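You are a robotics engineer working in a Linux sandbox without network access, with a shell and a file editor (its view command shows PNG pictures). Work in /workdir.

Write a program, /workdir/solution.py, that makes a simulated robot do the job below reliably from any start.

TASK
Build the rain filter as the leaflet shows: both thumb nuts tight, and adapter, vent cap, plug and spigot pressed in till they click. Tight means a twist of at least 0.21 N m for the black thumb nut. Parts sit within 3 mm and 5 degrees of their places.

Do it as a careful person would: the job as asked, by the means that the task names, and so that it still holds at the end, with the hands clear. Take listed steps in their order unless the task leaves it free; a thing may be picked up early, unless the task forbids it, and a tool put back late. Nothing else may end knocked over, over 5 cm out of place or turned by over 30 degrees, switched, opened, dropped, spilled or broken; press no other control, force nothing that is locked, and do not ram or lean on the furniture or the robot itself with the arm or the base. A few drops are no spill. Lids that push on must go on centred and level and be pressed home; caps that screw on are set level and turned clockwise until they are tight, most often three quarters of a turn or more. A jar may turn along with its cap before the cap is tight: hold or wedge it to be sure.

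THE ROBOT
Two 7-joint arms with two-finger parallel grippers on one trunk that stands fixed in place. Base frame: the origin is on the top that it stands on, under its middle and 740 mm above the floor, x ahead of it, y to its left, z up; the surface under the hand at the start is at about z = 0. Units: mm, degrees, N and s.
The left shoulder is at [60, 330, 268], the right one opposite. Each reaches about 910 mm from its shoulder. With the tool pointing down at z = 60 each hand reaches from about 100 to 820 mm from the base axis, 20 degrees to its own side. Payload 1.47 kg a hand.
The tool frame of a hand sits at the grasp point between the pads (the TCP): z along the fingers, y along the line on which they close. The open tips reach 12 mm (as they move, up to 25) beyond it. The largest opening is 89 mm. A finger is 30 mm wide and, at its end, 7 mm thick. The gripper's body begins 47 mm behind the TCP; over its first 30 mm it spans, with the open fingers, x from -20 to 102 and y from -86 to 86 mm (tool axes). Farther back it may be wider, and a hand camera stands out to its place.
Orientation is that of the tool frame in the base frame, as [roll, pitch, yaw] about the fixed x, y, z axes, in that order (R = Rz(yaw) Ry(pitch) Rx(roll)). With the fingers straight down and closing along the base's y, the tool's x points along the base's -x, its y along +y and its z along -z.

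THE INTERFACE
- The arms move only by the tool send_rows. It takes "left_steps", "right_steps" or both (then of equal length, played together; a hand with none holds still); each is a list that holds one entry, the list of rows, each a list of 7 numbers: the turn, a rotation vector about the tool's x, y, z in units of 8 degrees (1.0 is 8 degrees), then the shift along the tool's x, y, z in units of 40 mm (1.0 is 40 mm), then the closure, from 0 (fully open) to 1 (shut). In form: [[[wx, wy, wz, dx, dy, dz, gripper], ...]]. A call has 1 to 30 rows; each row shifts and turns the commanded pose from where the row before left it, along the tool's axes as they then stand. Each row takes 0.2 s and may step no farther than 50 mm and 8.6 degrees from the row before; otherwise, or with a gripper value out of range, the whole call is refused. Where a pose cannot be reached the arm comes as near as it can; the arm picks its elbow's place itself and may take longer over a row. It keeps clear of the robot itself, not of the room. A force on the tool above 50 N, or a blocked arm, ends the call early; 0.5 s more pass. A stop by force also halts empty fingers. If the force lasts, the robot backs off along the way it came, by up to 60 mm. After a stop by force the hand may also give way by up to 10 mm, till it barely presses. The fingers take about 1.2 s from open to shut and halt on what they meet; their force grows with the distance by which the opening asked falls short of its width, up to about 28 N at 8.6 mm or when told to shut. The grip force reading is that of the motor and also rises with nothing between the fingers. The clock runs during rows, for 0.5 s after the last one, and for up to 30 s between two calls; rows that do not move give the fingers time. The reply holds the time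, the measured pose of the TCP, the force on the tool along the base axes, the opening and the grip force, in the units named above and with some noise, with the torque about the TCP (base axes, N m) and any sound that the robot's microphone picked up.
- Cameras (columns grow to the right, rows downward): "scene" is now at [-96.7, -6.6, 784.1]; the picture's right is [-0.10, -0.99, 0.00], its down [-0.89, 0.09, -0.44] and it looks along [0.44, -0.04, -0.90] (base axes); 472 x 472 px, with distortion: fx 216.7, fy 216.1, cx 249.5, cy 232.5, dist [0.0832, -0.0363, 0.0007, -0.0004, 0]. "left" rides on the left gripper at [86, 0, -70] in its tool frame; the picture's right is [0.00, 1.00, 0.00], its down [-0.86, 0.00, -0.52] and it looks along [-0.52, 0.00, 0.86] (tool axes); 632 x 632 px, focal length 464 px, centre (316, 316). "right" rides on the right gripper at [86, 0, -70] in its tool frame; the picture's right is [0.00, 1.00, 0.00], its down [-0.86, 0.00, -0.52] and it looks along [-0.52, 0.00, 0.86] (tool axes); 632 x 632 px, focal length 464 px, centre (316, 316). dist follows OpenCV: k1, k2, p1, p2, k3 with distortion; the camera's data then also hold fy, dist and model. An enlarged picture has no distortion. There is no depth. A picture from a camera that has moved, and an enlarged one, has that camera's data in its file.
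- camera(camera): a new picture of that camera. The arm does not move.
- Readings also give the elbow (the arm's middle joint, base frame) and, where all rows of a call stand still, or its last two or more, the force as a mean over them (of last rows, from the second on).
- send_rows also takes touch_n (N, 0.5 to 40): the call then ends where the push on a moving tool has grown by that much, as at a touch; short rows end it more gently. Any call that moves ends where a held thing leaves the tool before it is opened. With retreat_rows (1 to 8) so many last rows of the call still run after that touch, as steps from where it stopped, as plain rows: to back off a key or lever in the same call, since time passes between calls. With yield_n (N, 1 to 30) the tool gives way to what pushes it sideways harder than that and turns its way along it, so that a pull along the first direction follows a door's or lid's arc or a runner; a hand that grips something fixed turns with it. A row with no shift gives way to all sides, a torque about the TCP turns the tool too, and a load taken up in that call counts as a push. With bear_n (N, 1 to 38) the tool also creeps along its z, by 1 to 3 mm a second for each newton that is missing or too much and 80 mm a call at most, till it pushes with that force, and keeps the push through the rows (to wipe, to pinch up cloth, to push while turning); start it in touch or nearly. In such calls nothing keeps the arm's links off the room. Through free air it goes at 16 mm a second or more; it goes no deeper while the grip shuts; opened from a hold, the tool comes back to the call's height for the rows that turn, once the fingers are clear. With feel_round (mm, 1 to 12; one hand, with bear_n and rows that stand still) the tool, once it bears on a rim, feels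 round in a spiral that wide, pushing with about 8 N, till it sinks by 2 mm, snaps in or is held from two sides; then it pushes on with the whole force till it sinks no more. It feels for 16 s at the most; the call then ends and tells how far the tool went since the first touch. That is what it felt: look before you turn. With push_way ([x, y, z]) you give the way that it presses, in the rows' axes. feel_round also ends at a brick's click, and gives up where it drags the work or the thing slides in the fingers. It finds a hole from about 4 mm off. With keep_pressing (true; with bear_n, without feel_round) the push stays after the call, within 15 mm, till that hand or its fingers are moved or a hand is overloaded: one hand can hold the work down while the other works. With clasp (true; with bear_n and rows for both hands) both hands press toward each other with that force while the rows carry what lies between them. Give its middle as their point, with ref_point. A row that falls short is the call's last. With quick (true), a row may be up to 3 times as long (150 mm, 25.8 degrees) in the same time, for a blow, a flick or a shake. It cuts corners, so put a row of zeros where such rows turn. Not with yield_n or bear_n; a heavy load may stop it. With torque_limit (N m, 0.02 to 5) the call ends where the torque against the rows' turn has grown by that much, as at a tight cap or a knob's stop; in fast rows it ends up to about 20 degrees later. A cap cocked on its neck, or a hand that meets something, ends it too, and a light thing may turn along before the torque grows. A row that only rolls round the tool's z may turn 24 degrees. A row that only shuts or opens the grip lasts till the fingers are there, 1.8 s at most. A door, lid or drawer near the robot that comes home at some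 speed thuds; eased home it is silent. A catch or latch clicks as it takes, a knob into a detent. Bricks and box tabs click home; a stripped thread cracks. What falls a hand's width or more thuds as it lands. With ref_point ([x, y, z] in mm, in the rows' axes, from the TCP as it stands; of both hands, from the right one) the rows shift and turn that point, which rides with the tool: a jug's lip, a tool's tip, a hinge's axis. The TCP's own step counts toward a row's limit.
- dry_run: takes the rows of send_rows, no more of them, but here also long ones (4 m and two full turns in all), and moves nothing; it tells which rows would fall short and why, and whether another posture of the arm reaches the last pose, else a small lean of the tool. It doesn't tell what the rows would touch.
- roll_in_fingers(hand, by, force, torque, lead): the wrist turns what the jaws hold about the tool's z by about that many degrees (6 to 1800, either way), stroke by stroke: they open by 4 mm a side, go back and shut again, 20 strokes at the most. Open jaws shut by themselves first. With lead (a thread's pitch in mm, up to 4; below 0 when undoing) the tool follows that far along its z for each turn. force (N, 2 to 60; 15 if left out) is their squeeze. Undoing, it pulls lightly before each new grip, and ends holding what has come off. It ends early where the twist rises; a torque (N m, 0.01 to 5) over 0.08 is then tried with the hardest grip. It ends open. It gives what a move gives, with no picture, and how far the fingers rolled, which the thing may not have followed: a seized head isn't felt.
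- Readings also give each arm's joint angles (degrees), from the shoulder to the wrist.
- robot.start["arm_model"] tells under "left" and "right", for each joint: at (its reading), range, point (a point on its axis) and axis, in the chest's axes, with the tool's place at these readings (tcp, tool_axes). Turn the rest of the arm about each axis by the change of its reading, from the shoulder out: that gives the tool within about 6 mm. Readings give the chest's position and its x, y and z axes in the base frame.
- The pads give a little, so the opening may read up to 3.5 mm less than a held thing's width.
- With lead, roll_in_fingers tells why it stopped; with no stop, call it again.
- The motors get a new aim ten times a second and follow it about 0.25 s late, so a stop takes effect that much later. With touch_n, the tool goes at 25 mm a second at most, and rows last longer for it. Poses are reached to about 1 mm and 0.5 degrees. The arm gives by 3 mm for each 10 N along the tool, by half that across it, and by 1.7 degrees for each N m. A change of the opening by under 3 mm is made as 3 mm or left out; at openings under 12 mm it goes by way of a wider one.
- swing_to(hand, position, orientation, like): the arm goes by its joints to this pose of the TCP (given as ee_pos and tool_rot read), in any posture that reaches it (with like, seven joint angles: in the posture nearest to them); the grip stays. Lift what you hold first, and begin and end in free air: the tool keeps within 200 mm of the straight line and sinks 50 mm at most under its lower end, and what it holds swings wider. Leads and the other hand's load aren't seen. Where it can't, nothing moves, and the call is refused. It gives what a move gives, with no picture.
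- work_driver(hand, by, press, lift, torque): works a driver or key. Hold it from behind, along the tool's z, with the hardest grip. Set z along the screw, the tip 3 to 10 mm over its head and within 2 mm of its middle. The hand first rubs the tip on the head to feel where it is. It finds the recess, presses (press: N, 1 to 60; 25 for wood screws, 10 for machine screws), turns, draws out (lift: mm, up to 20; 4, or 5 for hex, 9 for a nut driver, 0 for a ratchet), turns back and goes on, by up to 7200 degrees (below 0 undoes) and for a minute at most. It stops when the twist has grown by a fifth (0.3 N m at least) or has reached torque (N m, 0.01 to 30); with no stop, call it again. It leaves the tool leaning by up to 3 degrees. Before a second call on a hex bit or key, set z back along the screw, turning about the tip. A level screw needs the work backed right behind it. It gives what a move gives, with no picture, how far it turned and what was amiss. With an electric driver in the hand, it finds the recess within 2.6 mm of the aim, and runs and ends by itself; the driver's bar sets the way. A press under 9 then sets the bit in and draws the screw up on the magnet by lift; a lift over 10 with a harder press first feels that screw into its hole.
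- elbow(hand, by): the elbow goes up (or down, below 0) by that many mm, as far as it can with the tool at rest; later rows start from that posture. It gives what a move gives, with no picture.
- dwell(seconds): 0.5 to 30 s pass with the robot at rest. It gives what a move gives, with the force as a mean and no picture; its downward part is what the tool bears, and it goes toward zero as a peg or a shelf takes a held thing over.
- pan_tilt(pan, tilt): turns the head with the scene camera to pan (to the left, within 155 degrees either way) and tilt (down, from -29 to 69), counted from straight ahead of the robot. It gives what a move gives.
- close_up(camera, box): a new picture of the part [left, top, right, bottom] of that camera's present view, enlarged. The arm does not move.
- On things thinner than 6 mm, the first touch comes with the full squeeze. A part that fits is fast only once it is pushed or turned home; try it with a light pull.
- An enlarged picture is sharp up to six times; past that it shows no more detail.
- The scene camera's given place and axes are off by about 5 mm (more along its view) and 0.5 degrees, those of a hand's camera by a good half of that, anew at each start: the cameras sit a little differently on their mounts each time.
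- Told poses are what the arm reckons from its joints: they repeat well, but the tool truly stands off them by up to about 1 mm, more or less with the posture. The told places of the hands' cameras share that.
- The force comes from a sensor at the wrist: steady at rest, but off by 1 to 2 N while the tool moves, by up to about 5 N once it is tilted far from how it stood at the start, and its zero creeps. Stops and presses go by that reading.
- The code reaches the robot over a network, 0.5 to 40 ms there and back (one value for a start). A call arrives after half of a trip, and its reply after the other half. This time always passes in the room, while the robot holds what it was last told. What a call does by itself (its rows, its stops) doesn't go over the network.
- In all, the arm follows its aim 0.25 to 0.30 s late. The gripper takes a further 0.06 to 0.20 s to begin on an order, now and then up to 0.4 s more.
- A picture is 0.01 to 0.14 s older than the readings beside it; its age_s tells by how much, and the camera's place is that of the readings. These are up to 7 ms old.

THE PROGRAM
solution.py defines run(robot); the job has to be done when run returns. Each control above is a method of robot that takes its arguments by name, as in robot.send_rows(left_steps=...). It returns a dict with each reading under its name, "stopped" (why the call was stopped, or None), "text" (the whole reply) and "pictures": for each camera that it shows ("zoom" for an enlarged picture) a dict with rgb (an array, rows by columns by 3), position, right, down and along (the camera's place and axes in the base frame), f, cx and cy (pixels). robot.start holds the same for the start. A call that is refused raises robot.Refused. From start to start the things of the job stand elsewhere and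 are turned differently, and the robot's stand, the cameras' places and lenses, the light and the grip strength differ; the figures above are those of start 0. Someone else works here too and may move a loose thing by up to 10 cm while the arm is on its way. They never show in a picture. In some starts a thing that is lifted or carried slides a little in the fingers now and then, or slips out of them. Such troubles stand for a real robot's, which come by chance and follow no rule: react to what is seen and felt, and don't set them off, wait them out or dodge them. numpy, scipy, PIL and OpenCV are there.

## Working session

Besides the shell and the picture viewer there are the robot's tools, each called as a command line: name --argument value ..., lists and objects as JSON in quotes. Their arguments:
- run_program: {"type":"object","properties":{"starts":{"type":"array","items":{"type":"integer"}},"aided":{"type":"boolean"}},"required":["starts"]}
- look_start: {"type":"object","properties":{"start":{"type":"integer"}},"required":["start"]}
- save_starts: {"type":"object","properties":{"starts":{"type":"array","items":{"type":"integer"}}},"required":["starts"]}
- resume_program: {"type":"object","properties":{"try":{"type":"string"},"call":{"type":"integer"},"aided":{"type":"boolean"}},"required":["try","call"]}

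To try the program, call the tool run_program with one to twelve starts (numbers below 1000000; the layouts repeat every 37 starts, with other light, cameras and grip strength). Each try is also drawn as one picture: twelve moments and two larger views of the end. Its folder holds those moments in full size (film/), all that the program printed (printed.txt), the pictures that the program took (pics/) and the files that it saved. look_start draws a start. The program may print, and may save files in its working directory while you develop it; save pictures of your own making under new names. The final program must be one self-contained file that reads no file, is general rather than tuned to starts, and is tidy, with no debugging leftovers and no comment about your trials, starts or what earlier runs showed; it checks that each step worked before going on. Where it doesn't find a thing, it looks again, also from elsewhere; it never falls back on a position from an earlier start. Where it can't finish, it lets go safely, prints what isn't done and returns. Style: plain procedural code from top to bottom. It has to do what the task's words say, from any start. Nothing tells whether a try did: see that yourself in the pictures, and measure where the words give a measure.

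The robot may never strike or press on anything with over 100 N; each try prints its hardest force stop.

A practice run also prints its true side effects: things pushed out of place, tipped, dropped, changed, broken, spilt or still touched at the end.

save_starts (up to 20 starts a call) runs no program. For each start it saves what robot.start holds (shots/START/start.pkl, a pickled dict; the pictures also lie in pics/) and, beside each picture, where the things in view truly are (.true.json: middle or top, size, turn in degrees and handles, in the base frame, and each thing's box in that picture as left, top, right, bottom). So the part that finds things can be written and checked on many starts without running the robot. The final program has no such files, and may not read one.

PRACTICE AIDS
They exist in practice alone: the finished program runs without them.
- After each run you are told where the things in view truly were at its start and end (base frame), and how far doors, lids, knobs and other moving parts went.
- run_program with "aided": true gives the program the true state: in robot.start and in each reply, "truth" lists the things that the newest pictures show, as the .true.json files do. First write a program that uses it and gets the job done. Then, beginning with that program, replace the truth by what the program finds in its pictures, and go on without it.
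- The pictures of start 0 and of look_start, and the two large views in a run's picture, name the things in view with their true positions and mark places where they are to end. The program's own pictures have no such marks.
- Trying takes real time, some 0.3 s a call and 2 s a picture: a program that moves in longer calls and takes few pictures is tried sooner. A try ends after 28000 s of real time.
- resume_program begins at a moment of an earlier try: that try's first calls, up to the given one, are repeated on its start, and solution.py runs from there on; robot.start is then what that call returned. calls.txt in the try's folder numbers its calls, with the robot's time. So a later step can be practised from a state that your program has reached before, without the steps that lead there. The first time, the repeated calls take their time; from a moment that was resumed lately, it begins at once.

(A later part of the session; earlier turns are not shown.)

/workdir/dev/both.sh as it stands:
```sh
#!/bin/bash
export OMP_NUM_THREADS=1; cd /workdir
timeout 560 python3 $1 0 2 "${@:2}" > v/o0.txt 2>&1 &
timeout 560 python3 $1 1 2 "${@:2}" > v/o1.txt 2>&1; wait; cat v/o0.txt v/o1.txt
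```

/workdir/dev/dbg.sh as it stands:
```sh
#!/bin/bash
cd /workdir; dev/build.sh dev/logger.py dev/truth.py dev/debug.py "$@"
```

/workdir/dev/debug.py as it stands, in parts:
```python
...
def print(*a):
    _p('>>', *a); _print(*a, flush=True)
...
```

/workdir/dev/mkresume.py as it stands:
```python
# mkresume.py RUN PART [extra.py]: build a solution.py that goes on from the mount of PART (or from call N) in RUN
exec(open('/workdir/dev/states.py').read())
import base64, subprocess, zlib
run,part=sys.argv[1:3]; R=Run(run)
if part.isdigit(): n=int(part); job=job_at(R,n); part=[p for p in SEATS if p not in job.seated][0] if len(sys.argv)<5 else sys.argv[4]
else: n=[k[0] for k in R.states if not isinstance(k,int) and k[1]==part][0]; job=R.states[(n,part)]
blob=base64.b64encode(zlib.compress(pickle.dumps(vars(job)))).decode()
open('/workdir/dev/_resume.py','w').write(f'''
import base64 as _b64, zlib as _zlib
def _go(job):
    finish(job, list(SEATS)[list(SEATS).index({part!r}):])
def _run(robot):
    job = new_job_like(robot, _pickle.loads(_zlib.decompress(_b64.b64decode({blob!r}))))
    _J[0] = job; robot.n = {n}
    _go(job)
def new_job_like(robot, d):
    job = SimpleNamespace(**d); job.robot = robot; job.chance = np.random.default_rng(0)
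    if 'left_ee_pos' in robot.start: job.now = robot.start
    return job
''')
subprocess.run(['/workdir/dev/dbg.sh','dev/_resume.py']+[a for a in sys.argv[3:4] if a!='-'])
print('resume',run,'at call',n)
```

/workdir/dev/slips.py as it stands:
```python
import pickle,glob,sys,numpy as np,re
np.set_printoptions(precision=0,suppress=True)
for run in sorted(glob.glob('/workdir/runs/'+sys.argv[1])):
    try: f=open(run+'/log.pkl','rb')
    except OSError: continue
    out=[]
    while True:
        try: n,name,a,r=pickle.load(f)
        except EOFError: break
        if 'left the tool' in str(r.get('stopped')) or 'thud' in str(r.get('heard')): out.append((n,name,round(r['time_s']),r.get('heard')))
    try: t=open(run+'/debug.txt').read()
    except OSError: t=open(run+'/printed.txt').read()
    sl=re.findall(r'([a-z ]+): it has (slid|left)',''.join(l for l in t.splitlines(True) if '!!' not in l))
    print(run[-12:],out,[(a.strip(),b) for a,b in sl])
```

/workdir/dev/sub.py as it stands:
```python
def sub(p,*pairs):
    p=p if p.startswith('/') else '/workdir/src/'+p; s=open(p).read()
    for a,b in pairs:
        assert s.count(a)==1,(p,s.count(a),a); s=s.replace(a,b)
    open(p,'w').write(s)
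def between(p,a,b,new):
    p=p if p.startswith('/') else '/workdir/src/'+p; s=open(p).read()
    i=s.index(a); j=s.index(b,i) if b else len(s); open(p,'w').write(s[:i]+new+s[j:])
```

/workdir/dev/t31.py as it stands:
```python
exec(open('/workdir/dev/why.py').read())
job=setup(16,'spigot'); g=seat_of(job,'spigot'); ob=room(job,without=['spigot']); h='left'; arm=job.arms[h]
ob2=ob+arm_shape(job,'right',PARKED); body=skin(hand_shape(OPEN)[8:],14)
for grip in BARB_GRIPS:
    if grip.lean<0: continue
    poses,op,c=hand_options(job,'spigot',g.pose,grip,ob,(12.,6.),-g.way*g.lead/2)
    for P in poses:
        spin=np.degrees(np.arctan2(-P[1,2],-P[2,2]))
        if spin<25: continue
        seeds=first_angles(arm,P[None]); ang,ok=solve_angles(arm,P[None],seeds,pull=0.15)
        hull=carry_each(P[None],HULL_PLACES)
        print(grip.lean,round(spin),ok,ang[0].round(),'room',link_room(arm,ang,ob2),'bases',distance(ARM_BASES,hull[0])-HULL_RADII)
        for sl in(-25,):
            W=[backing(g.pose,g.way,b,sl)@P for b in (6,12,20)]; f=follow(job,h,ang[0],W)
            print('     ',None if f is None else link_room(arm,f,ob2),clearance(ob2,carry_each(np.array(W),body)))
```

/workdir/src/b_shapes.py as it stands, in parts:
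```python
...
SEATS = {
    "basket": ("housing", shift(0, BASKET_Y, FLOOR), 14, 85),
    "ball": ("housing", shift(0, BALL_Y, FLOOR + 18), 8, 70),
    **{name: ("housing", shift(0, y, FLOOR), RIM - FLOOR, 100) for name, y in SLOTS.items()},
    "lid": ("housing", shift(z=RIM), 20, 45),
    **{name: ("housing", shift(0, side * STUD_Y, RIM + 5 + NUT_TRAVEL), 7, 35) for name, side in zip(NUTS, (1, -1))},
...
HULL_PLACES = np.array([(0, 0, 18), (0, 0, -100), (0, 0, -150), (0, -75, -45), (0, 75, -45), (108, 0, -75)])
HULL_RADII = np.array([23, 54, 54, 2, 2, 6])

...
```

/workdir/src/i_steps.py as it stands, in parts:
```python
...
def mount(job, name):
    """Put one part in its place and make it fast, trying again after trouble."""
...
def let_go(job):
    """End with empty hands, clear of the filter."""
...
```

```bash
cd /workdir && cat dev/why.py dev/lib.py dev/data.py && OMP_NUM_THREADS=1 python3 dev/t31.py
```

```text
exec(open('/workdir/dev/lib.py').read())
np.set_printoptions(precision=1,suppress=True,linewidth=150)
def setup(k,upto):
    st=start_of(k); P=true_places(truth_of(k)); P.update(true_fixtures(P))
    for n in('plug','spigot'):
        if n in P and P[n][0,2]>0: P[n]=P[n]@shift(z=2*MID[n])@turn(x=180)
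    job=SimpleNamespace(now=st,arms={h:describe_arm(st,h) for h in HANDS},places=P,held=None,working='right',failures=[])
    for n in SEATS:
        if n==upto: return job
        P[n]=seat_of(job,n).pose
def why(job,n,goal=None):
    P=job.places; g=goal or seat_of(job,n); ob=room(job,without=[n])
    near={m:round(float(clearance(placed(SHAPES[m],P[m]),carry(P[n],SKINS[n]))),1) for m in P if m!=n}
    print(n,(inverse(P['housing'])@P[n])[:3,3],'axis',P[n][:3,2],{m:v for m,v in near.items() if v<25})
    o=[]
    for grip in GRIPS[n]:
        t=hand_options(job,n,P[n],grip,ob,(22.,13.,7.),40*UP); p=hand_options(job,n,g.pose,grip,ob,(12.,6.),-g.way*g.lead/2)
        if len(t[0]): o.append(f"{grip.lean}:{len(t[0])}{''.join(h[0] for h in HANDS if best_option(job,h,t,ob,LIFT*UP))}>{len(p[0])}{''.join(h[0] for h in HANDS if best_option(job,h,p,ob,-g.way*g.lead))}")
    print('   ',' '.join(o))
if __name__=='__main__' and len(sys.argv)>1 and ':' in sys.argv[1]:
  for a in sys.argv[1:]:
    k,n=a.split(':'); print(k,end=' '); why(setup(int(k),n),n)
import glob, pickle, json, sys, time
exec(''.join(open(f).read() for f in sorted(glob.glob('/workdir/src/*.py'))))
exec(open('/workdir/dev/truth.py').read())
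def start_of(k): return pickle.load(open(f'/workdir/shots/{k}/start.pkl','rb'))
def truth_of(k):
    out=[]
    for c in('scene','left','right'):
        for t in json.load(open(f'/workdir/shots/{k}/pics/000_{c}.true.json'))['things']:
            if not any(o['name']==t['name'] and o['centre']==t['centre'] for o in out): out.append(t)
    return out
exec(open('/workdir/dev/lib.py').read())
from PIL import Image
import os
def read_log(run):
    out=[]
    with open(f'/workdir/runs/{run}/log.pkl','rb') as f:
        while True:
            try: out.append(pickle.load(f))
            except EOFError: return out
def shot_of(f):
    j=json.load(open(f[:-4]+'.json')); j['rgb']=np.array(Image.open(f).convert('RGB')); return j
def pose_of(r,h): return frame(r[h+'_ee_pos'],Rotation.from_euler('xyz',r[h+'_tool_rot'],degrees=True).as_matrix())
NOM=frame((86,0,-70),turn(y=-31)[:3,:3]@turn(z=90)[:3,:3])
def load_run(run):
    log=read_log(run); fs=sorted(f for f in glob.glob(f'/workdir/runs/{run}/pics/*.png') if not os.path.basename(f).startswith('000'))
    st=log[0][3]; told={h:inverse(pose_of(st,h))@camera_pose(json.load(open(f'/workdir/runs/{run}/pics/000_{h}.json'))) for h in HANDS}
    shots=[];now=st;T={}
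    for n,name,a,r in log:
        for t in r.get('truth',[]): T.setdefault((t['name'],tuple(np.round(np.array(t['centre'])/8))if 'nut' in t['name'] else 0),t)
        if name=='camera':
            f=fs[len(shots)]; h=a['camera']; s=shot_of(f); s.update(file=f,hand=h,opening=now[h+'_grip_width'],tool=pose_of(now,h),ctool=camera_pose(s)@inverse(NOM),truth=r.get('truth'),n=n,now=now); shots.append(s)
        elif 'time_s' in r and 'left_ee_pos' in r: now=r
    return SimpleNamespace(start=st,told=told,shots=shots,things=list(T.values()),log=log,run=run)
def pic_of(s,mount):
    p=picture_from(s,s['tool'],mount,s['opening']); p.shot=s; return p
def draw(p,shapes,hiders=[],step=2,k=1,gam=0.7,crop=None):
    im=cv2.resize((255*(p.shot['rgb']/255.)**gam).astype(np.uint8),None,fx=k,fy=k,interpolation=cv2.INTER_CUBIC)
    for i,sh in enumerate(shapes):
        P,t=visible_outline(p,sh,hiders,step)
        for u,v in (project(p,P)+0.5)*k-0.5: cv2.circle(im,(int(round(u)),int(round(v))),1 if k>2 else 0,[(255,0,255),(0,255,255),(255,255,0)][i%3],-1)
    return im
def save(ims,cols,f='/workdir/v/a.png',sz=None):
    if sz: ims=[cv2.resize(i,(sz,sz),interpolation=cv2.INTER_AREA if i.shape[0]>sz else cv2.INTER_CUBIC) for i in ims]
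    ims=ims+[ims[0]*0]*(-len(ims)%cols)
    Image.fromarray(np.vstack([np.hstack(ims[i:i+cols]) for i in range(0,len(ims),cols)])).save(f)
SURVEYS=[f'014_start{k}' for k in(3,7,14,16,19,25,27,29,31,34,4,13)]
def fingers_of(p): return placed(finger_shape(p.opening),p.tool)
def pic_of(s,mount,arms=None):
    rob=[]
    if arms:
        for h in HANDS: rob+=[ball(r,frame(p)) for r,p,l in zip(arms[h]['ball_radius'],link_balls(arms[h],s['now'][h+'_joint angles'])[0],arms[h]['ball_link']) if l<4]
    p=picture_from(s,s['tool']@mount,placed(finger_shape(s['opening']),s['tool'])+rob); p.shot=s; p.tool=s['tool']; p.opening=s['opening']; return p
def err(n,a,b):
    c=np.array([0,0,MID.get(n,0)]); d=carry(a,c)-carry(b,c); t=np.degrees(np.arccos(np.clip(a[:3,2]@b[:3,2],-1,1)))
    y=heading((inverse(b)@a)[:3,0]); y=(y+90)%180-90 if n in('adapter',*SLOTS,'lid','housing','leaflet') else 0
    return f'd={np.round(d,1)} tilt={0 if n=="ball" else t:.0f} yaw={y:.1f}'
90 30 [False] [-56. -48.   0. 177.  17.  73. 115.] room [20.] bases [ 9.1  7.  16.6 26.6 86.2 -1.5]
      [9.1 7.8 1.8] [14.   6.3 12.9]
90 45 [ True] [-63. -20.  -1. 171.  19.  72. 103.] room [9.1] bases [ 9.1 24.  46.5 28.2 86.9 17.4]
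      [ 5.8 -5.3 -1.4] [ 0.1 -1.9 -1. ]
90 30 [False] [-57. -48.  -0. 177.  17.  73. 115.] room [19.3] bases [ 9.6  8.  17.8 26.5 87.4  0. ]
      [10.   8.7  2.9] [13.4  5.5 12.7]
90 45 [ True] [-63. -20.  -1. 171.  19.  72. 103.] room [9.7] bases [ 9.7 25.6 47.8 28.6 88.6 19.5]
      [ 6.6 -4.  -0.3] [ 1.7 -2.1  0. ]
80 45 [ True] [-73. -24.  -1. 175.  22.  72.  96.] room [7.2] bases [ 9.1 10.9 31.8 17.2 80.4  7.2]
      [ 9.3 11.8  7.3] [16.1  5.1 11.1]
80 60 [ True] [-77.  -1.  -0. 164.  22.  76.  91.] room [9.1] bases [ 9.1 26.4 60.8 25.8 75.8 18.4]
      [ 9.3 -7.9 -0.7] [-1.9 -2.4 -2.4]
80 75 [ True] [-79.  18.   1. 154.  21.  82.  90.] room [9.1] bases [ 9.1 36.4 76.2 39.  66.4 25.5]
      [  1.7 -23.6 -16.4] [ -3.1  -7.  -10.4]
70 45 [False] [-85. -26.  -1. 177.  24.  74.  87.] room [-2.1] bases [ 8.3 -3.1 19.   5.7 72.5 -2.7]
      [ 6.1 11.4  7. ] [26.1 16.7 22.4]
70 60 [ True] [-86.  -1.  -0. 167.  24.  75.  86.] room [4.4] bases [ 8.3 12.7 45.7 14.6 67.4  4.4]
      [ 8.8 11.4  7. ] [11.   0.7  4.9]
70 75 [ True] [-88.  18.   1. 157.  22.  81.  87.] room [8.3] bases [ 8.3 22.8 61.1 28.5 57.4  9. ]
      [8.8 5.6 7. ] [ 2.5 -7.6 -5.1]
60 75 [ True] [-98.  18.   1. 159.  23.  80.  84.] room [-5.7] bases [ 6.8  8.7 45.8 17.2 47.5 -5.7]
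      [ 7.7 10.9  6.6] [21.8  4.6  8.9]
```

```bash
cd /workdir && cat > /tmp/e.py <<'EOF'
exec(open('dev/sub.py').read())
sub('b_shapes.py',("HULL_RADII = np.array([23, 54, 54, 2, 2, 6])","HULL_RADII = np.array([22.5, 54, 54, 2, 2, 4])"))
EOF
python3 /tmp/e.py && dev/both.sh dev/plan_all.py 16 34 25 33
```

```text
16 440 19s spig:r90/5STAGED [spigot no hand reaches it!!]
25 -360 13s [press plug l1.2/5]
34 440 19s spig:l90/5STAGED [spigot no hand reaches it!!]
33 -360 15s plug*spigot:r80/3STAGED [press plug l1.2/5]
```

```bash
cd /workdir && cat > /tmp/e.py <<'EOF'
exec(open('dev/sub.py').read())
sub('/workdir/dev/mkresume.py',("""    finish(job, list(SEATS)[list(SEATS).index({part!r}):])
""","""    try:
        for name in list(SEATS)[list(SEATS).index({part!r}):]: mount(job, name)
    except Trouble as t: print('giving up', t)
    let_go(job)
"""))
EOF
python3 /tmp/e.py && dev/dbg.sh
```

```text
1803 solution.py
```

run_program --starts '[0,1,3,7,16,25,27,33,34,19,21,2]' --aided true

```text
start 0: the program ran to its end; ended at 1217 s after 690 calls; force stops 0; side effects: none; picture: runs/021_start0/film.png
truly, at the start (base frame, mm): weir plate middle [365.0, 200.0, 44.0], turned -90.0 degrees; coarse screen middle [365.0, 158.0, 44.0], turned -90.0 degrees; fine screen middle [365.0, 242.0, 44.0], turned -90.0 degrees; leaf basket middle [116.0, -92.0, 36.0], turned 15.0 degrees; float ball middle [392.0, -268.0, 26.0], turned -138.0 degrees; filter lid middle [390.0, -60.0, 64.0], turned -90.0 degrees; black thumb nut middle [510.0, -347.0, 8.0], turned 134.0 degrees; black thumb nut middle [190.0, -85.0, 8.0], turned -107.0 degrees; downspout adapter middle [127.0, 223.0, 22.0], turned -59.0 degrees; vent cap middle [45.0, -172.0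, 10.0], turned -71.0 degrees; drain plug middle [242.0, -292.0, 25.0], turned -90.0 degrees; hose spigot middle [307.0, -318.0, 21.0], turned -68.0 degrees; filter leaflet middle [607.0, -22.0, 133.0], turned -81.0 degrees; cracked roller middle [245.0, -550.0, 20.0], turned -90.0 degrees
truly, at the end (base frame, mm): leaf basket middle [260.0, 12.0, 56.0], turned 28.0 degrees; filter lid middle [259.0, -61.0, 109.0], turned -90.0 degrees; black thumb nut middle [260.0, 78.0, 108.0], turned 179.0 degrees; black thumb nut middle [260.0, -198.0, 108.0], turned -12.0 degrees; downspout adapter middle [259.0, 11.0, 124.0], turned 91.0 degrees; vent cap middle [45.0, -172.0, 10.0], turned -71.0 degrees; drain plug middle [178.0, 94.0, 13.0], turned 90.0 degrees; hose spigot middle [307.0, -318.0, 21.0], turned -68.0 degrees
second nut: it lies otherwise than it seemed to
second nut: it lies otherwise than it seemed to
vent cap: no hand can take it
vent cap: it is not where it was
vent cap: it is not where it was
vent cap: no hand can take it
vent cap: it lies otherwise than it seemed to
vent cap: it lies otherwise than it seemed to
vent cap: it lies otherwise than it seemed to
vent cap: it lies otherwise than it seemed to
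vent cap: no free way for the right arm
vent cap: it lies otherwise than it seemed to
vent cap: it is not where it was
vent cap: it is not where it was
vent cap: it lies otherwise than it seemed to
vent cap: it lies otherwise than it seemed to
giving up: the vent cap could not be fitted
not done: vent cap, plug, spigot

start 1: the program ran to its end; ended at 947 s after 630 calls; force stops 0; side effects: none; picture: runs/021_start1/film.png
truly, at the start (base frame, mm): weir plate middle [365.0, 200.0, 44.0], turned -90.0 degrees; coarse screen middle [365.0, 158.0, 44.0], turned -90.0 degrees; fine screen middle [365.0, 242.0, 44.0], turned -90.0 degrees; leaf basket middle [480.0, 165.0, 36.0], turned -95.0 degrees; float ball middle [155.0, -102.0, 18.0], turned -101.0 degrees; filter lid middle [390.0, -60.0, 64.0], turned -90.0 degrees; black thumb nut middle [399.0, -388.0, 16.0], turned 156.0 degrees; black thumb nut middle [287.0, -457.0, 8.0], turned -120.0 degrees; downspout adapter middle [78.0, 146.0, 22.0], turned -172.0 degrees; vent cap middle [476.0, -191.0, 10.0], turned -128.0 degrees; drain plug middle [254.0, -335.0, 21.0], turned 102.0 degrees; hose spigot middle [233.0, -364.0, 25.0], turned -90.0 degrees; filter leaflet middle [632.0, -60.0, 133.0], turned -90.0 degrees; cracked roller middle [245.0, -550.0, 20.0], turned -90.0 degrees
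truly, at the end (base frame, mm): leaf basket middle [261.0, 12.0, 56.0], turned -78.0 degrees; filter lid middle [261.0, -60.0, 109.0], turned -90.0 degrees; black thumb nut middle [260.0, -198.0, 108.0], turned 175.0 degrees; black thumb nut middle [260.0, 78.0, 108.0], turned -62.0 degrees; downspout adapter middle [261.0, 12.0, 124.0], turned -90.0 degrees; vent cap middle [261.0, -142.0, 110.0], turned -142.0 degrees; drain plug middle [194.0, 12.0, 42.0], turned -90.0 degrees; hose spigot middle [185.0, -142.0, 60.0], turned -90.0 degrees
plug: it lies otherwise than it seemed to
the rain filter is built

start 3: the program ran to its end; ended at 892 s after 602 calls; force stops 0; side effects: none; picture: runs/021_start3/film.png
truly, at the start (base frame, mm): weir plate middle [365.0, 200.0, 44.0], turned -90.0 degrees; coarse screen middle [365.0, 158.0, 44.0], turned -90.0 degrees; fine screen middle [365.0, 242.0, 44.0], turned -90.0 degrees; leaf basket middle [245.0, 186.0, 36.0], turned -49.0 degrees; float ball middle [403.0, -346.0, 26.0], turned 54.0 degrees; filter lid middle [390.0, -60.0, 64.0], turned -90.0 degrees; black thumb nut middle [485.0, -14.0, 8.0], turned -40.0 degrees; black thumb nut middle [31.0, -163.0, 8.0], turned -15.0 degrees; downspout adapter middle [13.0, 120.0, 22.0], turned 59.0 degrees; vent cap middle [207.0, -409.0, 14.0], turned -78.0 degrees; drain plug middle [311.0, -334.0, 21.0], turned -92.0 degrees; hose spigot middle [233.0, -364.0, 25.0], turned -90.0 degrees; filter leaflet middle [630.0, -22.0, 133.0], turned -92.0 degrees; folded crew t-shirt middle [359.0, 488.0, 29.0], turned -89.0 degrees
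truly, at the end (base frame, mm): leaf basket middle [260.0, 12.0, 56.0], turned -66.0 degrees; filter lid middle [259.0, -60.0, 109.0], turned -90.0 degrees; black thumb nut middle [260.0, 78.0, 108.0], turned -55.0 degrees; black thumb nut middle [260.0, -198.0, 108.0], turned 5.0 degrees; downspout adapter middle [259.0, 12.0, 124.0], turned 90.0 degrees; vent cap middle [260.0, -142.0, 110.0], turned 30.0 degrees; drain plug middle [194.0, 12.0, 42.0], turned -90.0 degrees; hose spigot middle [185.0, -142.0, 60.0], turned -90.0 degrees
basket: it lies otherwise than it seemed to
second nut: it lies otherwise than it seemed to
vent cap: it lies otherwise than it seemed to
spigot: it lies otherwise than it seemed to
the rain filter is built

start 7: the program ran to its end; ended at 959 s after 624 calls; force stops 0; side effects: none; picture: runs/021_start7/film.png
truly, at the start (base frame, mm): weir plate middle [365.0, 100.0, 44.0], turned -90.0 degrees; coarse screen middle [365.0, 58.0, 44.0], turned -90.0 degrees; fine screen middle [365.0, 142.0, 44.0], turned -90.0 degrees; leaf basket middle [144.0, 148.0, 36.0], turned 142.0 degrees; float ball middle [455.0, -367.0, 18.0], turned 169.0 degrees; filter lid middle [390.0, -160.0, 64.0], turned -90.0 degrees; black thumb nut middle [357.0, -311.0, 8.0], turned -13.0 degrees; black thumb nut middle [491.0, -488.0, 8.0], turned 61.0 degrees; downspout adapter middle [200.0, -15.0, 22.0], turned 123.0 degrees; vent cap middle [150.0, -187.0, 10.0], turned 156.0 degrees; drain plug middle [263.0, -440.0, 21.0], turned 81.0 degrees; hose spigot middle [233.0, -464.0, 25.0], turned -90.0 degrees; filter leaflet middle [594.0, -84.0, 133.0], turned -81.0 degrees; folded crew t-shirt middle [358.0,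 388.0, 29.0], turned -89.0 degrees; folded crew t-shirt middle [366.0, 391.0, 9.0], turned -91.0 degrees
truly, at the end (base frame, mm): leaf basket middle [260.0, -88.0, 56.0], turned 128.0 degrees; filter lid middle [260.0, -161.0, 109.0], turned -90.0 degrees; black thumb nut middle [260.0, -298.0, 108.0], turned -69.0 degrees; black thumb nut middle [260.0, -22.0, 108.0], turned 106.0 degrees; downspout adapter middle [260.0, -89.0, 124.0], turned 90.0 degrees; vent cap middle [260.0, -243.0, 110.0], turned -115.0 degrees; drain plug middle [194.0, -88.0, 42.0], turned 90.0 degrees; hose spigot middle [185.0, -242.0, 60.0], turned -90.0 degrees
the rain filter is built

start 16: the program ran to its end; ended at 1096 s after 776 calls; force stops 0; side effects: none; picture: runs/021_start16/film.png
truly, at the start (base frame, mm): weir plate middle [365.0, 700.0, 44.0], turned -90.0 degrees; coarse screen middle [365.0, 658.0, 44.0], turned -90.0 degrees; fine screen middle [365.0, 742.0, 44.0], turned -90.0 degrees; leaf basket middle [57.0, 610.0, 36.0], turned -15.0 degrees; float ball middle [476.0, 376.0, 18.0], turned -4.0 degrees; filter lid middle [390.0, 440.0, 64.0], turned -90.0 degrees; black thumb nut middle [76.0, 101.0, 8.0], turned 128.0 degrees; black thumb nut middle [466.0, 171.0, 8.0], turned 86.0 degrees; downspout adapter middle [247.0, 683.0, 22.0], turned -152.0 degrees; vent cap middle [311.0, 49.0, 10.0], turned -140.0 degrees; drain plug middle [306.0, 167.0, 21.0], turned -95.0 degrees; hose spigot middle [239.0, 168.0, 21.0], turned -95.0 degrees; brass thumb nut middle [250.0, -185.0, 113.0], turned -90.0 degrees; cracked roller middle [245.0, -50.0, 20.0], turned -90.0 degrees; steel roller middle [250.0, -185.0, 78.0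], turned 90.0 degrees; nylon roller middle [250.0, -185.0, 44.0], turned 90.0 degrees
truly, at the end (base frame, mm): filter lid middle [259.0, 440.0, 109.0], turned -90.0 degrees; black thumb nut middle [260.0, 302.0, 108.0], turned 114.0 degrees; vent cap middle [260.0, 358.0, 110.0], turned -82.0 degrees; hose spigot middle [461.0, 70.0, 13.0], turned 88.0 degrees
second nut: it is not where it was
spigot: it lies otherwise than it seemed to
spigot: the hand fell short
spigot: the hand fell short
spigot: the hand fell short
spigot: the hand fell short
spigot: the hand fell short
spigot: the hand fell short
spigot: the hand fell short
spigot: the hand fell short
spigot: this grip does not suit its place
spigot: this grip does not suit its place
spigot: the hand fell short
spigot: the hand fell short
spigot: the hand fell short
giving up: the spigot could not be fitted
not done: spigot

start 25: the program ran to its end; ended at 914 s after 610 calls; force stops 0; side effects: none; picture: runs/021_start25/film.png
truly, at the start (base frame, mm): weir plate middle [365.0, -100.0, 44.0], turned -90.0 degrees; coarse screen middle [365.0, -142.0, 44.0], turned -90.0 degrees; fine screen middle [365.0, -58.0, 44.0], turned -90.0 degrees; leaf basket middle [184.0, -79.0, 36.0], turned -78.0 degrees; float ball middle [339.0, -734.0, 18.0], turned -149.0 degrees; filter lid middle [390.0, -360.0, 64.0], turned -90.0 degrees; black thumb nut middle [116.0, -637.0, 8.0], turned -87.0 degrees; black thumb nut middle [464.0, -734.0, 8.0], turned -115.0 degrees; downspout adapter middle [151.0, -186.0, 22.0], turned -53.0 degrees; vent cap middle [383.0, -514.0, 10.0], turned 53.0 degrees; drain plug middle [304.0, -628.0, 21.0], turned -71.0 degrees; hose spigot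 middle [240.0, -640.0, 21.0], turned -88.0 degrees; folded crew t-shirt middle [359.0, 188.0, 29.0], turned -89.0 degrees; folded crew t-shirt middle [366.0, 191.0, 9.0], turned -91.0 degrees; filter leaflet middle [562.0, -353.0, 133.0], turned -92.0 degrees; brass thumb nut middle [250.0, -985.0, 113.0], turned -90.0 degrees
truly, at the end (base frame, mm): leaf basket middle [261.0, -288.0, 56.0], turned 119.0 degrees; filter lid middle [260.0, -360.0, 109.0], turned -90.0 degrees; black thumb nut middle [260.0, -222.0, 108.0], turned 16.0 degrees; black thumb nut middle [260.0, -498.0, 108.0], turned -140.0 degrees; downspout adapter middle [260.0, -288.0, 124.0], turned -90.0 degrees; drain plug middle [194.0, -288.0, 42.0], turned -90.0 degrees
adapter: the hand was stopped: stopped in row 2 (left hand): the held thing left the tool; the commanded pose is now the measured one
the rain filter is built

start 27: the program ran to its end; ended at 939 s after 631 calls; force stops 0; side effects: none; picture: runs/021_start27/film.png
truly, at the start (base frame, mm): weir plate middle [365.0, 400.0, 44.0], turned -90.0 degrees; coarse screen middle [365.0, 358.0, 44.0], turned -90.0 degrees; fine screen middle [365.0, 442.0, 44.0], turned -90.0 degrees; leaf basket middle [119.0, 126.0, 36.0], turned -128.0 degrees; float ball middle [463.0, -176.0, 18.0], turned -166.0 degrees; filter lid middle [390.0, 140.0, 64.0], turned -90.0 degrees; black thumb nut middle [371.0, -165.0, 16.0], turned -49.0 degrees; black thumb nut middle [171.0, 14.0, 8.0], turned 88.0 degrees; vent cap middle [238.0, -37.0, 12.0], turned 142.0 degrees; drain plug middle [327.0, -114.0, 21.0], turned -94.0 degrees; hose spigot middle [256.0, -132.0, 21.0], turned -79.0 degrees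; filter leaflet middle [573.0, 238.0, 133.0], turned -84.0 degrees; folded crew t-shirt middle [359.0, 688.0, 29.0], turned -89.0 degrees; folded crew t-shirt middle [366.0, 691.0, 9.0], turned -91.0 degrees
truly, at the end (base frame, mm): leaf basket middle [260.0, 213.0, 56.0], turned -159.0 degrees; filter lid middle [259.0, 140.0, 109.0], turned -90.0 degrees; black thumb nut middle [260.0, 2.0, 108.0], turned -71.0 degrees; black thumb nut middle [260.0, 278.0, 108.0], turned -177.0 degrees; downspout adapter middle [259.0, 212.0, 124.0], turned -90.0 degrees; vent cap middle [259.0, 58.0, 110.0], turned 106.0 degrees; drain plug middle [194.0, 212.0, 42.0], turned -90.0 degrees; hose spigot middle [185.0, 58.0, 60.0], turned -90.0 degrees
adapter: it has slid in the fingers
vent cap: it lies otherwise than it seemed to
the rain filter is built

start 33: the program ran to its end; ended at 931 s after 632 calls; force stops 0; side effects: none; picture: runs/021_start33/film.png
truly, at the start (base frame, mm): weir plate middle [365.0, -100.0, 44.0], turned -90.0 degrees; coarse screen middle [365.0, -142.0, 44.0], turned -90.0 degrees; fine screen middle [365.0, -58.0, 44.0], turned -90.0 degrees; leaf basket middle [195.0, -108.0, 36.0], turned -38.0 degrees; float ball middle [411.0, -743.0, 18.0], turned 81.0 degrees; filter lid middle [390.0, -360.0, 64.0], turned -90.0 degrees; black thumb nut middle [338.0, -510.0, 8.0], turned 104.0 degrees; black thumb nut middle [480.0, -662.0, 8.0], turned -89.0 degrees; downspout adapter middle [518.0, -73.0, 22.0], turned -43.0 degrees; vent cap middle [90.0, -618.0, 10.0], turned -28.0 degrees; drain plug middle [270.0, -639.0, 21.0], turned 114.0 degrees; hose spigot middle [233.0, -664.0, 25.0], turned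 -90.0 degrees; brass thumb nut middle [250.0, -985.0, 113.0], turned -90.0 degrees; cracked roller middle [245.0, -850.0, 20.0], turned -90.0 degrees; folded crew t-shirt middle [359.0, 188.0, 29.0], turned -89.0 degrees; steel roller middle [250.0, -985.0, 78.0], turned 90.0 degrees
truly, at the end (base frame, mm): leaf basket middle [261.0, -287.0, 56.0], turned 160.0 degrees; filter lid middle [260.0, -361.0, 109.0], turned -90.0 degrees; black thumb nut middle [260.0, -498.0, 108.0], turned 94.0 degrees; black thumb nut middle [260.0, -222.0, 108.0], turned -31.0 degrees; downspout adapter middle [260.0, -289.0, 124.0], turned -90.0 degrees; drain plug middle [195.0, -288.0, 42.0], turned 90.0 degrees
second nut: it lies otherwise than it seemed to
second nut: it lies otherwise than it seemed to
adapter: the hand was stopped: stopped in row 2 (left hand): the held thing left the tool; the commanded pose is now the measured one
spigot: it lies otherwise than it seemed to
the rain filter is built

start 34: the program ran to its end; ended at 1218 s after 859 calls; force stops 0; side effects: none; picture: runs/021_start34/film.png
truly, at the start (base frame, mm): weir plate middle [365.0, 700.0, 44.0], turned -90.0 degrees; coarse screen middle [365.0, 658.0, 44.0], turned -90.0 degrees; fine screen middle [365.0, 742.0, 44.0], turned -90.0 degrees; float ball middle [478.0, 446.0, 18.0], turned -101.0 degrees; filter lid middle [390.0, 440.0, 64.0], turned -90.0 degrees; black thumb nut middle [144.0, 171.0, 8.0], turned -130.0 degrees; black thumb nut middle [376.0, 289.0, 8.0], turned -165.0 degrees; vent cap middle [28.0, 144.0, 10.0], turned 37.0 degrees; drain plug middle [268.0, 210.0, 22.0], turned -88.0 degrees; hose spigot middle [275.0, 140.0,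 21.0], turned -68.0 degrees; brass thumb nut middle [250.0, -185.0, 113.0], turned -90.0 degrees; cracked roller middle [245.0, -50.0, 20.0], turned -90.0 degrees; steel roller middle [250.0, -185.0, 78.0], turned 90.0 degrees; filter leaflet middle [635.0, 382.0, 133.0], turned -87.0 degrees; nylon roller middle [250.0, -185.0, 44.0], turned 90.0 degrees
truly, at the end (base frame, mm): filter lid middle [259.0, 440.0, 109.0], turned -90.0 degrees; black thumb nut middle [260.0, 302.0, 108.0], turned 180.0 degrees; vent cap middle [259.0, 358.0, 110.0], turned -43.0 degrees; hose spigot middle [458.0, 61.0, 27.0], turned -1.0 degrees
adapter: the hand was stopped: stopped in row 2 (left hand): the held thing left the tool; the commanded pose is now the measured one
vent cap: it lies otherwise than it seemed to
spigot: the hand fell short
spigot: the hand fell short
spigot: the hand fell short
spigot: the hand fell short
spigot: the hand fell short
spigot: the hand fell short
spigot: the hand fell short
spigot: the hand fell short
spigot: the hand fell short
spigot: the hand fell short
spigot: the hand fell short
spigot: the hand fell short
spigot: it has slid in the fingers
spigot: the hand fell short
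giving up: the spigot could not be fitted
not done: spigot

start 19: the program ran to its end; ended at 915 s after 642 calls; force stops 0; side effects: none; picture: runs/021_start19/film.png
truly, at the start (base frame, mm): weir plate middle [365.0, 400.0, 44.0], turned -90.0 degrees; coarse screen middle [365.0, 358.0, 44.0], turned -90.0 degrees; fine screen middle [365.0, 442.0, 44.0], turned -90.0 degrees; leaf basket middle [121.0, 108.0, 36.0], turned 174.0 degrees; float ball middle [459.0, 181.0, 18.0], turned 143.0 degrees; filter lid middle [390.0, 140.0, 64.0], turned -90.0 degrees; black thumb nut middle [399.0, -193.0, 16.0], turned 86.0 degrees; black thumb nut middle [478.0, -34.0, 8.0], turned 50.0 degrees; downspout adapter middle [184.0, 407.0, 22.0], turned -61.0 degrees; vent cap middle [246.0, -32.0, 13.0], turned 46.0 degrees; drain plug middle [244.0, -115.0, 21.0], turned -85.0 degrees; hose spigot middle [233.0, -164.0, 25.0], turned -90.0 degrees; filter leaflet middle [628.0, 102.0, 133.0], turned -92.0 degrees; cracked roller middle [245.0, -350.0, 20.0], turned -90.0 degrees
truly, at the end (base frame, mm): leaf basket middle [260.0, 212.0, 56.0], turned 160.0 degrees; filter lid middle [260.0, 140.0, 109.0], turned -90.0 degrees; black thumb nut middle [260.0, 278.0, 108.0], turned 131.0 degrees; black thumb nut middle [260.0, 2.0, 108.0], turned 17.0 degrees; downspout adapter middle [259.0, 212.0, 124.0], turned -90.0 degrees; vent cap middle [260.0, 58.0, 110.0], turned 90.0 degrees; drain plug middle [194.0, 212.0, 42.0], turned -90.0 degrees; hose spigot middle [185.0, 58.0, 60.0], turned -90.0 degrees
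basket: it lies otherwise than it seemed to
the rain filter is built

start 21: the program ran to its end; ended at 978 s after 640 calls; force stops 0; side effects: none; picture: runs/021_start21/film.png
truly, at the start (base frame, mm): weir plate middle [365.0, 150.0, 44.0], turned -90.0 degrees; coarse screen middle [365.0, 108.0, 44.0], turned -90.0 degrees; fine screen middle [365.0, 192.0, 44.0], turned -90.0 degrees; leaf basket middle [174.0, 69.0, 36.0], turned 29.0 degrees; float ball middle [482.0, -373.0, 18.0], turned -175.0 degrees; filter lid middle [390.0, -110.0, 64.0], turned -90.0 degrees; black thumb nut middle [345.0, -466.0, 8.0], turned -94.0 degrees; black thumb nut middle [139.0, -162.0, 8.0], turned 34.0 degrees; downspout adapter middle [476.0, 120.0, 22.0], turned 167.0 degrees; vent cap middle [314.0, -295.0, 13.0], turned -27.0 degrees; hose spigot middle [272.0, -402.0, 21.0], turned -65.0 degrees; filter leaflet middle [635.0, -59.0, 133.0], turned -92.0 degrees; cracked roller middle [245.0, -600.0, 20.0], turned -90.0 degrees; brass thumb nut middle [250.0, -735.0, 113.0], turned -90.0 degrees; steel roller middle [250.0, -735.0, 78.0], turned 90.0 degrees
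truly, at the end (base frame, mm): leaf basket middle [260.0, -37.0, 56.0], turned 13.0 degrees; filter lid middle [260.0, -109.0, 109.0], turned -90.0 degrees; black thumb nut middle [260.0, 28.0, 108.0], turned 22.0 degrees; black thumb nut middle [260.0, -248.0, 108.0], turned -4.0 degrees; downspout adapter middle [259.0, -37.0, 124.0], turned -90.0 degrees; vent cap middle [261.0, -191.0, 110.0], turned -31.0 degrees; drain plug middle [194.0, -38.0, 42.0], turned -90.0 degrees; hose spigot middle [185.0, -192.0, 60.0], turned -90.0 degrees
coarse screen: it has slid in the fingers
the rain filter is built

start 2: the program ran to its end; ended at 938 s after 634 calls; force stops 0; side effects: none; picture: runs/021_start2/film.png
truly, at the start (base frame, mm): weir plate middle [365.0, 100.0, 44.0], turned -90.0 degrees; coarse screen middle [365.0, 58.0, 44.0], turned -90.0 degrees; fine screen middle [365.0, 142.0, 44.0], turned -90.0 degrees; leaf basket middle [173.0, -32.0, 36.0], turned 4.0 degrees; float ball middle [453.0, -347.0, 18.0], turned -110.0 degrees; filter lid middle [390.0, -160.0, 64.0], turned -90.0 degrees; black thumb nut middle [133.0, -112.0, 8.0], turned 147.0 degrees; black thumb nut middle [469.0, -270.0, 8.0], turned 16.0 degrees; downspout adapter middle [121.0, 140.0, 22.0], turned -57.0 degrees; vent cap middle [347.0, -408.0, 18.0], turned 179.0 degrees; filter leaflet middle [631.0, -75.0, 133.0], turned -95.0 degrees; brass thumb nut middle [250.0, -785.0, 113.0], turned -90.0 degrees
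truly, at the end (base frame, mm): leaf basket middle [260.0, -87.0, 56.0], turned -45.0 degrees; filter lid middle [260.0, -160.0, 109.0], turned -90.0 degrees; black thumb nut middle [260.0, -298.0, 108.0], turned 110.0 degrees; black thumb nut middle [260.0, -22.0, 108.0], turned 90.0 degrees; downspout adapter middle [261.0, -88.0, 124.0], turned -90.0 degrees; vent cap middle [260.0, -242.0, 110.0], turned 165.0 degrees; drain plug middle [194.0, -88.0, 42.0], turned -90.0 degrees; hose spigot middle [185.0, -242.0, 60.0], turned -90.0 degrees
fine screen: it has slid in the fingers
spigot: it lies otherwise than it seemed to
the rain filter is built
```

```bash
cd /workdir && grep -n -A28 "MOUNT adapter" runs/021_start25/debug.txt | cut -c1-220; python3 dev/slips.py '021*'
```

```text
134:[437 684s] == MOUNT adapter
135-[437 684s]   plan adapter left lean 0 span 57.8 open 71 cost 4.6 staged False 0.5s
136-[448 705s]   find adapter n=1 0.52 0.1s at [ 151.1 -184.6   21.4] err [ 0.1  1.4 -0.6] tilt 0/0
137-[450 707s]   find adapter n=2 0.51 0.3s at [ 151.2 -184.5   21.3] err [ 0.2  1.5 -0.7] tilt 0/0
138-[455 713s]   feel short 0.2 F [-0.9  0.1  0.5] 
139-[458 716s]   took w=58.0 at [ 150.9 -184.6   91.3] err [-0.1  1.4 -0.7] tilt 0/0
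140-[463 722s]   hold [0.5 0.1 0.1] at [ 260.2 -288.5  159.8] err [ 0.2  0.5 -1.2] tilt 0/0
141-[463 722s]   housing 0.58 [ 259.5 -359.3   -0.2] -0.10
142-[465 724s]   hold [0.4 0.1 0.1] at [ 259.4 -287.3  145.8] err [-0.6  0.7 -1.2] tilt 0/0
143-[465 724s]   housing 0.56 [ 259.4 -359.4   -0.6] -0.08
144-[471 734s]   feel short 3.7 F [-1.3  0.1  0.4] 
145-[480 744s]   PUSH clicked False F [-0.4  2.9 27.6] 
146-[489 754s]   housing 0.59 [ 259.2 -358.7   -0.9] -0.08
147-[489 754s]   seat [0.6 0.4 0.2] at [ 259.1 -287.   124. ] err [-0.9  1.  -1. ] tilt 0/0
148-[494 760s]   housing 0.54 [ 259.5 -358.8   -1. ] -0.07
149-[495 763s]   feel short 0.4 F [-1.  -0.2 -0.1] 
150-[497 765s]   feel short -0.1 F [-1.3 -0.1  0. ] 
151-[506 777s]   PUSH clicked True F [-1.1  4.2 32.2] 
152-[513 784s]   !! press: the hand was stopped: stopped in row 2 (left hand): the held thing left the tool; the commanded pose is now the measured one
153-[513 784s] >> adapter: the hand was stopped: stopped in row 2 (left hand): the held thing left the tool; the commanded pose is now the measured one
154-[514 786s] == MOUNT vent cap
155-[514 786s]   plan vent cap right lean 0 span 24 open 46 cost 3.9 staged False 0.3s
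156-[523 801s]   find vent cap n=1 0.80 0.1s at [ 383.6 -513.5    9.5] err [ 0.6  0.5 -0.5] tilt 0/0
157-[525 803s]   find vent cap n=2 0.80 0.1s at [ 383.4 -513.4    9.5] err [ 0.4  0.6 -0.5] tilt 0/0
158-[527 806s]   feel short 0.2 F [0.6 0.2 0.1] 
159-[530 809s]   took w=23.6 at [ 383.6 -513.4   78.8] err [-0.4 -0.4 -0.2] tilt 0/0
160-[532 811s]   hold [0.6 0.2 0.1] at [ 259.  -440.9  145.5] err [-0.   0.1 -0.5] tilt 0/0
161-[532 811s]   housing 0.53 [ 259.6 -359.6   -0.3] -0.08
162-[534 812s]   hold [0.6 0.1 0. ] at [ 259.4 -442.   127.8] err [-0.6 -0.  -0.2] tilt 0/0
s/021_start0 [(519, 'send_rows', 793, None)] []
s/021_start1 [] []
/021_start16 [] []
/021_start19 [(510, 'send_rows', 749, None)] []
s/021_start2 [] [('fine screen', 'slid')]
/021_start21 [] [('coarse screen', 'slid')]
/021_start25 [(513, 'send_rows', 784, None)] []
/021_start27 [(492, 'send_rows', 752, None)] [('adapter', 'slid')]
s/021_start3 [] []
/021_start33 [(493, 'send_rows', 743, None)] []
/021_start34 [(498, 'send_rows', 746, None)] [('spigot', 'slid')]
s/021_start7 [] []
```

```bash
cd /workdir && grep -A60 "MOUNT spigot" runs/021_start16/debug.txt | cut -c1-220
```

```text
[510 746s] == MOUNT spigot
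[510 746s]   plan spigot right lean 90 span 14.0 open 21 cost 4.7 staged True 11.6s
[520 775s]   find spigot n=1 0.59 0.1s at [238.8 167.6  20.9] err [-0.2 -0.4 -0.1] tilt 90/90
[525 779s]   find spigot n=2 0.55 0.2s at [238.9 167.5  20.9] err [-0.1 -0.5 -0.1] tilt 90/90
[527 783s]   feel short -0.4 F [-0.2 -0.8 -0.1] 
[530 786s]   took w=14.7 at [238.2 168.4  90.4] err [ 0.2 -0.6 -0.6] tilt 90/90
[534 792s]   hold [0.4 0.1 0. ] at [460.1  60.1  51.4] err [0.1 0.1 0.4] tilt 90/90
[536 794s]   hold [0.4 0.1 0. ] at [460.4  60.   27.5] err [0.4 0.  0.5] tilt 90/90
[542 802s]   feel short 4.1 F [ 0.1 -0.4  0.4] 
[544 804s]   plan spigot left lean 80 span 14.0 open 36 cost 10.3 staged False 3.8s
[556 830s]   find spigot n=1 0.61 0.6s at [460.1  70.4  12.9] err [ 0.1  0.4 -0.1] tilt 90/90
[556 830s]   !! take: it lies otherwise than it seemed to
[556 830s] >> spigot: it lies otherwise than it seemed to
[556 830s]   plan spigot left lean 80 span 14.0 open 36 cost 9.5 staged False 4.4s
[559 837s]   find spigot n=1 0.64 0.1s at [460.   70.4  12.9] err [ 0.   0.4 -0.1] tilt 90/90
[561 838s]   find spigot n=2 0.60 0.2s at [460.   70.3  12.9] err [-0.   0.3 -0.1] tilt 90/90
[566 844s]   feel short -0.7 F [-0.2  1.4  0.5] 
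[569 848s]   took w=14.3 at [460.6  71.3  83.1] err [0.6 0.3 0.1] tilt 90/90
[578 859s]   !! put: the hand fell short
[578 859s] >> spigot: the hand fell short
[583 862s]   !! put: the hand fell short
[583 862s] >> spigot: the hand fell short
[588 866s]   !! put: the hand fell short
[588 866s] >> spigot: the hand fell short
[593 869s]   !! put: the hand fell short
[593 869s] >> spigot: the hand fell short
[597 874s]   hold [0.4 0.1 0.1] at [460.5  70.6  50.4] err [0.5 0.6 0.4] tilt 90/90
[599 876s]   hold [0.4 0.1 0. ] at [460.   71.   27.8] err [ 1.   1.  -0.2] tilt 90/90
[605 884s]   feel short 3.9 F [-1.   1.3  0.9] 
[607 886s]   plan spigot left lean -80 span 14.0 open 36 cost 10.5 staged False 3.8s
[617 903s]   find spigot n=1 0.59 0.1s at [460.9  71.5  12.9] err [ 0.9  0.5 -0.1] tilt 90/90
[621 906s]   find spigot n=2 0.58 0.2s at [460.5  71.6  12.8] err [ 0.5  0.6 -0.2] tilt 90/90
[623 910s]   feel short -0.4 F [-0.2  1.   0.3] 
[626 912s]   took w=14.3 at [460.   71.5  83. ] err [ 0.   0.5 -0. ] tilt 90/90
[636 923s]   !! put: the hand fell short
[636 923s] >> spigot: the hand fell short
[641 927s]   !! put: the hand fell short
[641 927s] >> spigot: the hand fell short
[646 931s]   !! put: the hand fell short
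[646 931s] >> spigot: the hand fell short
[651 934s]   !! put: the hand fell short
[651 934s] >> spigot: the hand fell short
[659 946s]   hold [0.6 0.1 0. ] at [461.   71.8  50.6] err [ 1.   0.8 -0.4] tilt 90/90
[663 949s]   hold [0.6 0.  0. ] at [461.1  71.6  27.9] err [ 0.1  0.6 -0.1] tilt 90/90
[669 956s]   feel short 4.0 F [-0.7  1.5  0.8] 
[671 959s]   plan spigot left lean 80 span 14.0 open 36 cost 25.5 staged False 4.3s
[677 972s]   find spigot n=1 0.61 0.1s at [461.7  71.7  12.8] err [ 0.7  0.7 -0.2] tilt 90/90
[679 973s]   find spigot n=2 0.59 0.2s at [461.6  71.7  12.9] err [ 0.6  0.7 -0.1] tilt 90/90
[680 976s]   feel short 0.0 F [-0.8  1.6  0.7] 
[683 979s]   took w=14.3 at [461.5  71.9  83. ] err [ 0.5 -0.1  0. ] tilt 90/90
[683 979s]   !! put: this grip does not suit its place
[683 979s] >> spigot: this grip does not suit its place
[685 980s]   hold [0.4 0.  0. ] at [461.5  71.9  50.9] err [ 0.5  0.9 -0.1] tilt 90/90
[688 982s]   hold [0.4 0.1 0. ] at [461.7  72.   27.8] err [0.7 0.  0.8] tilt 90/90
[693 989s]   feel short 4.0 F [-0.3  1.   1.3] 
[695 992s]   plan spigot left lean -80 span 14.0 open 36 cost 26.5 staged False 4.3s
[701 1004s]   find spigot n=1 0.59 0.1s at [461.4  71.4  12.9] err [ 0.4  0.4 -0.1] tilt 90/90
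[703 1006s]   find spigot n=2 0.58 0.2s at [461.4  71.4  12.9] err [ 0.4  0.4 -0.1] tilt 90/90
[705 1009s]   feel short -0.2 F [-0.5  1.1  0.7] 
[708 1012s]   took w=14.3 at [461.9  71.5  83.3] err [0.9 1.5 0.3] tilt 90/90
[708 1012s]   !! put: this grip does not suit its place
```

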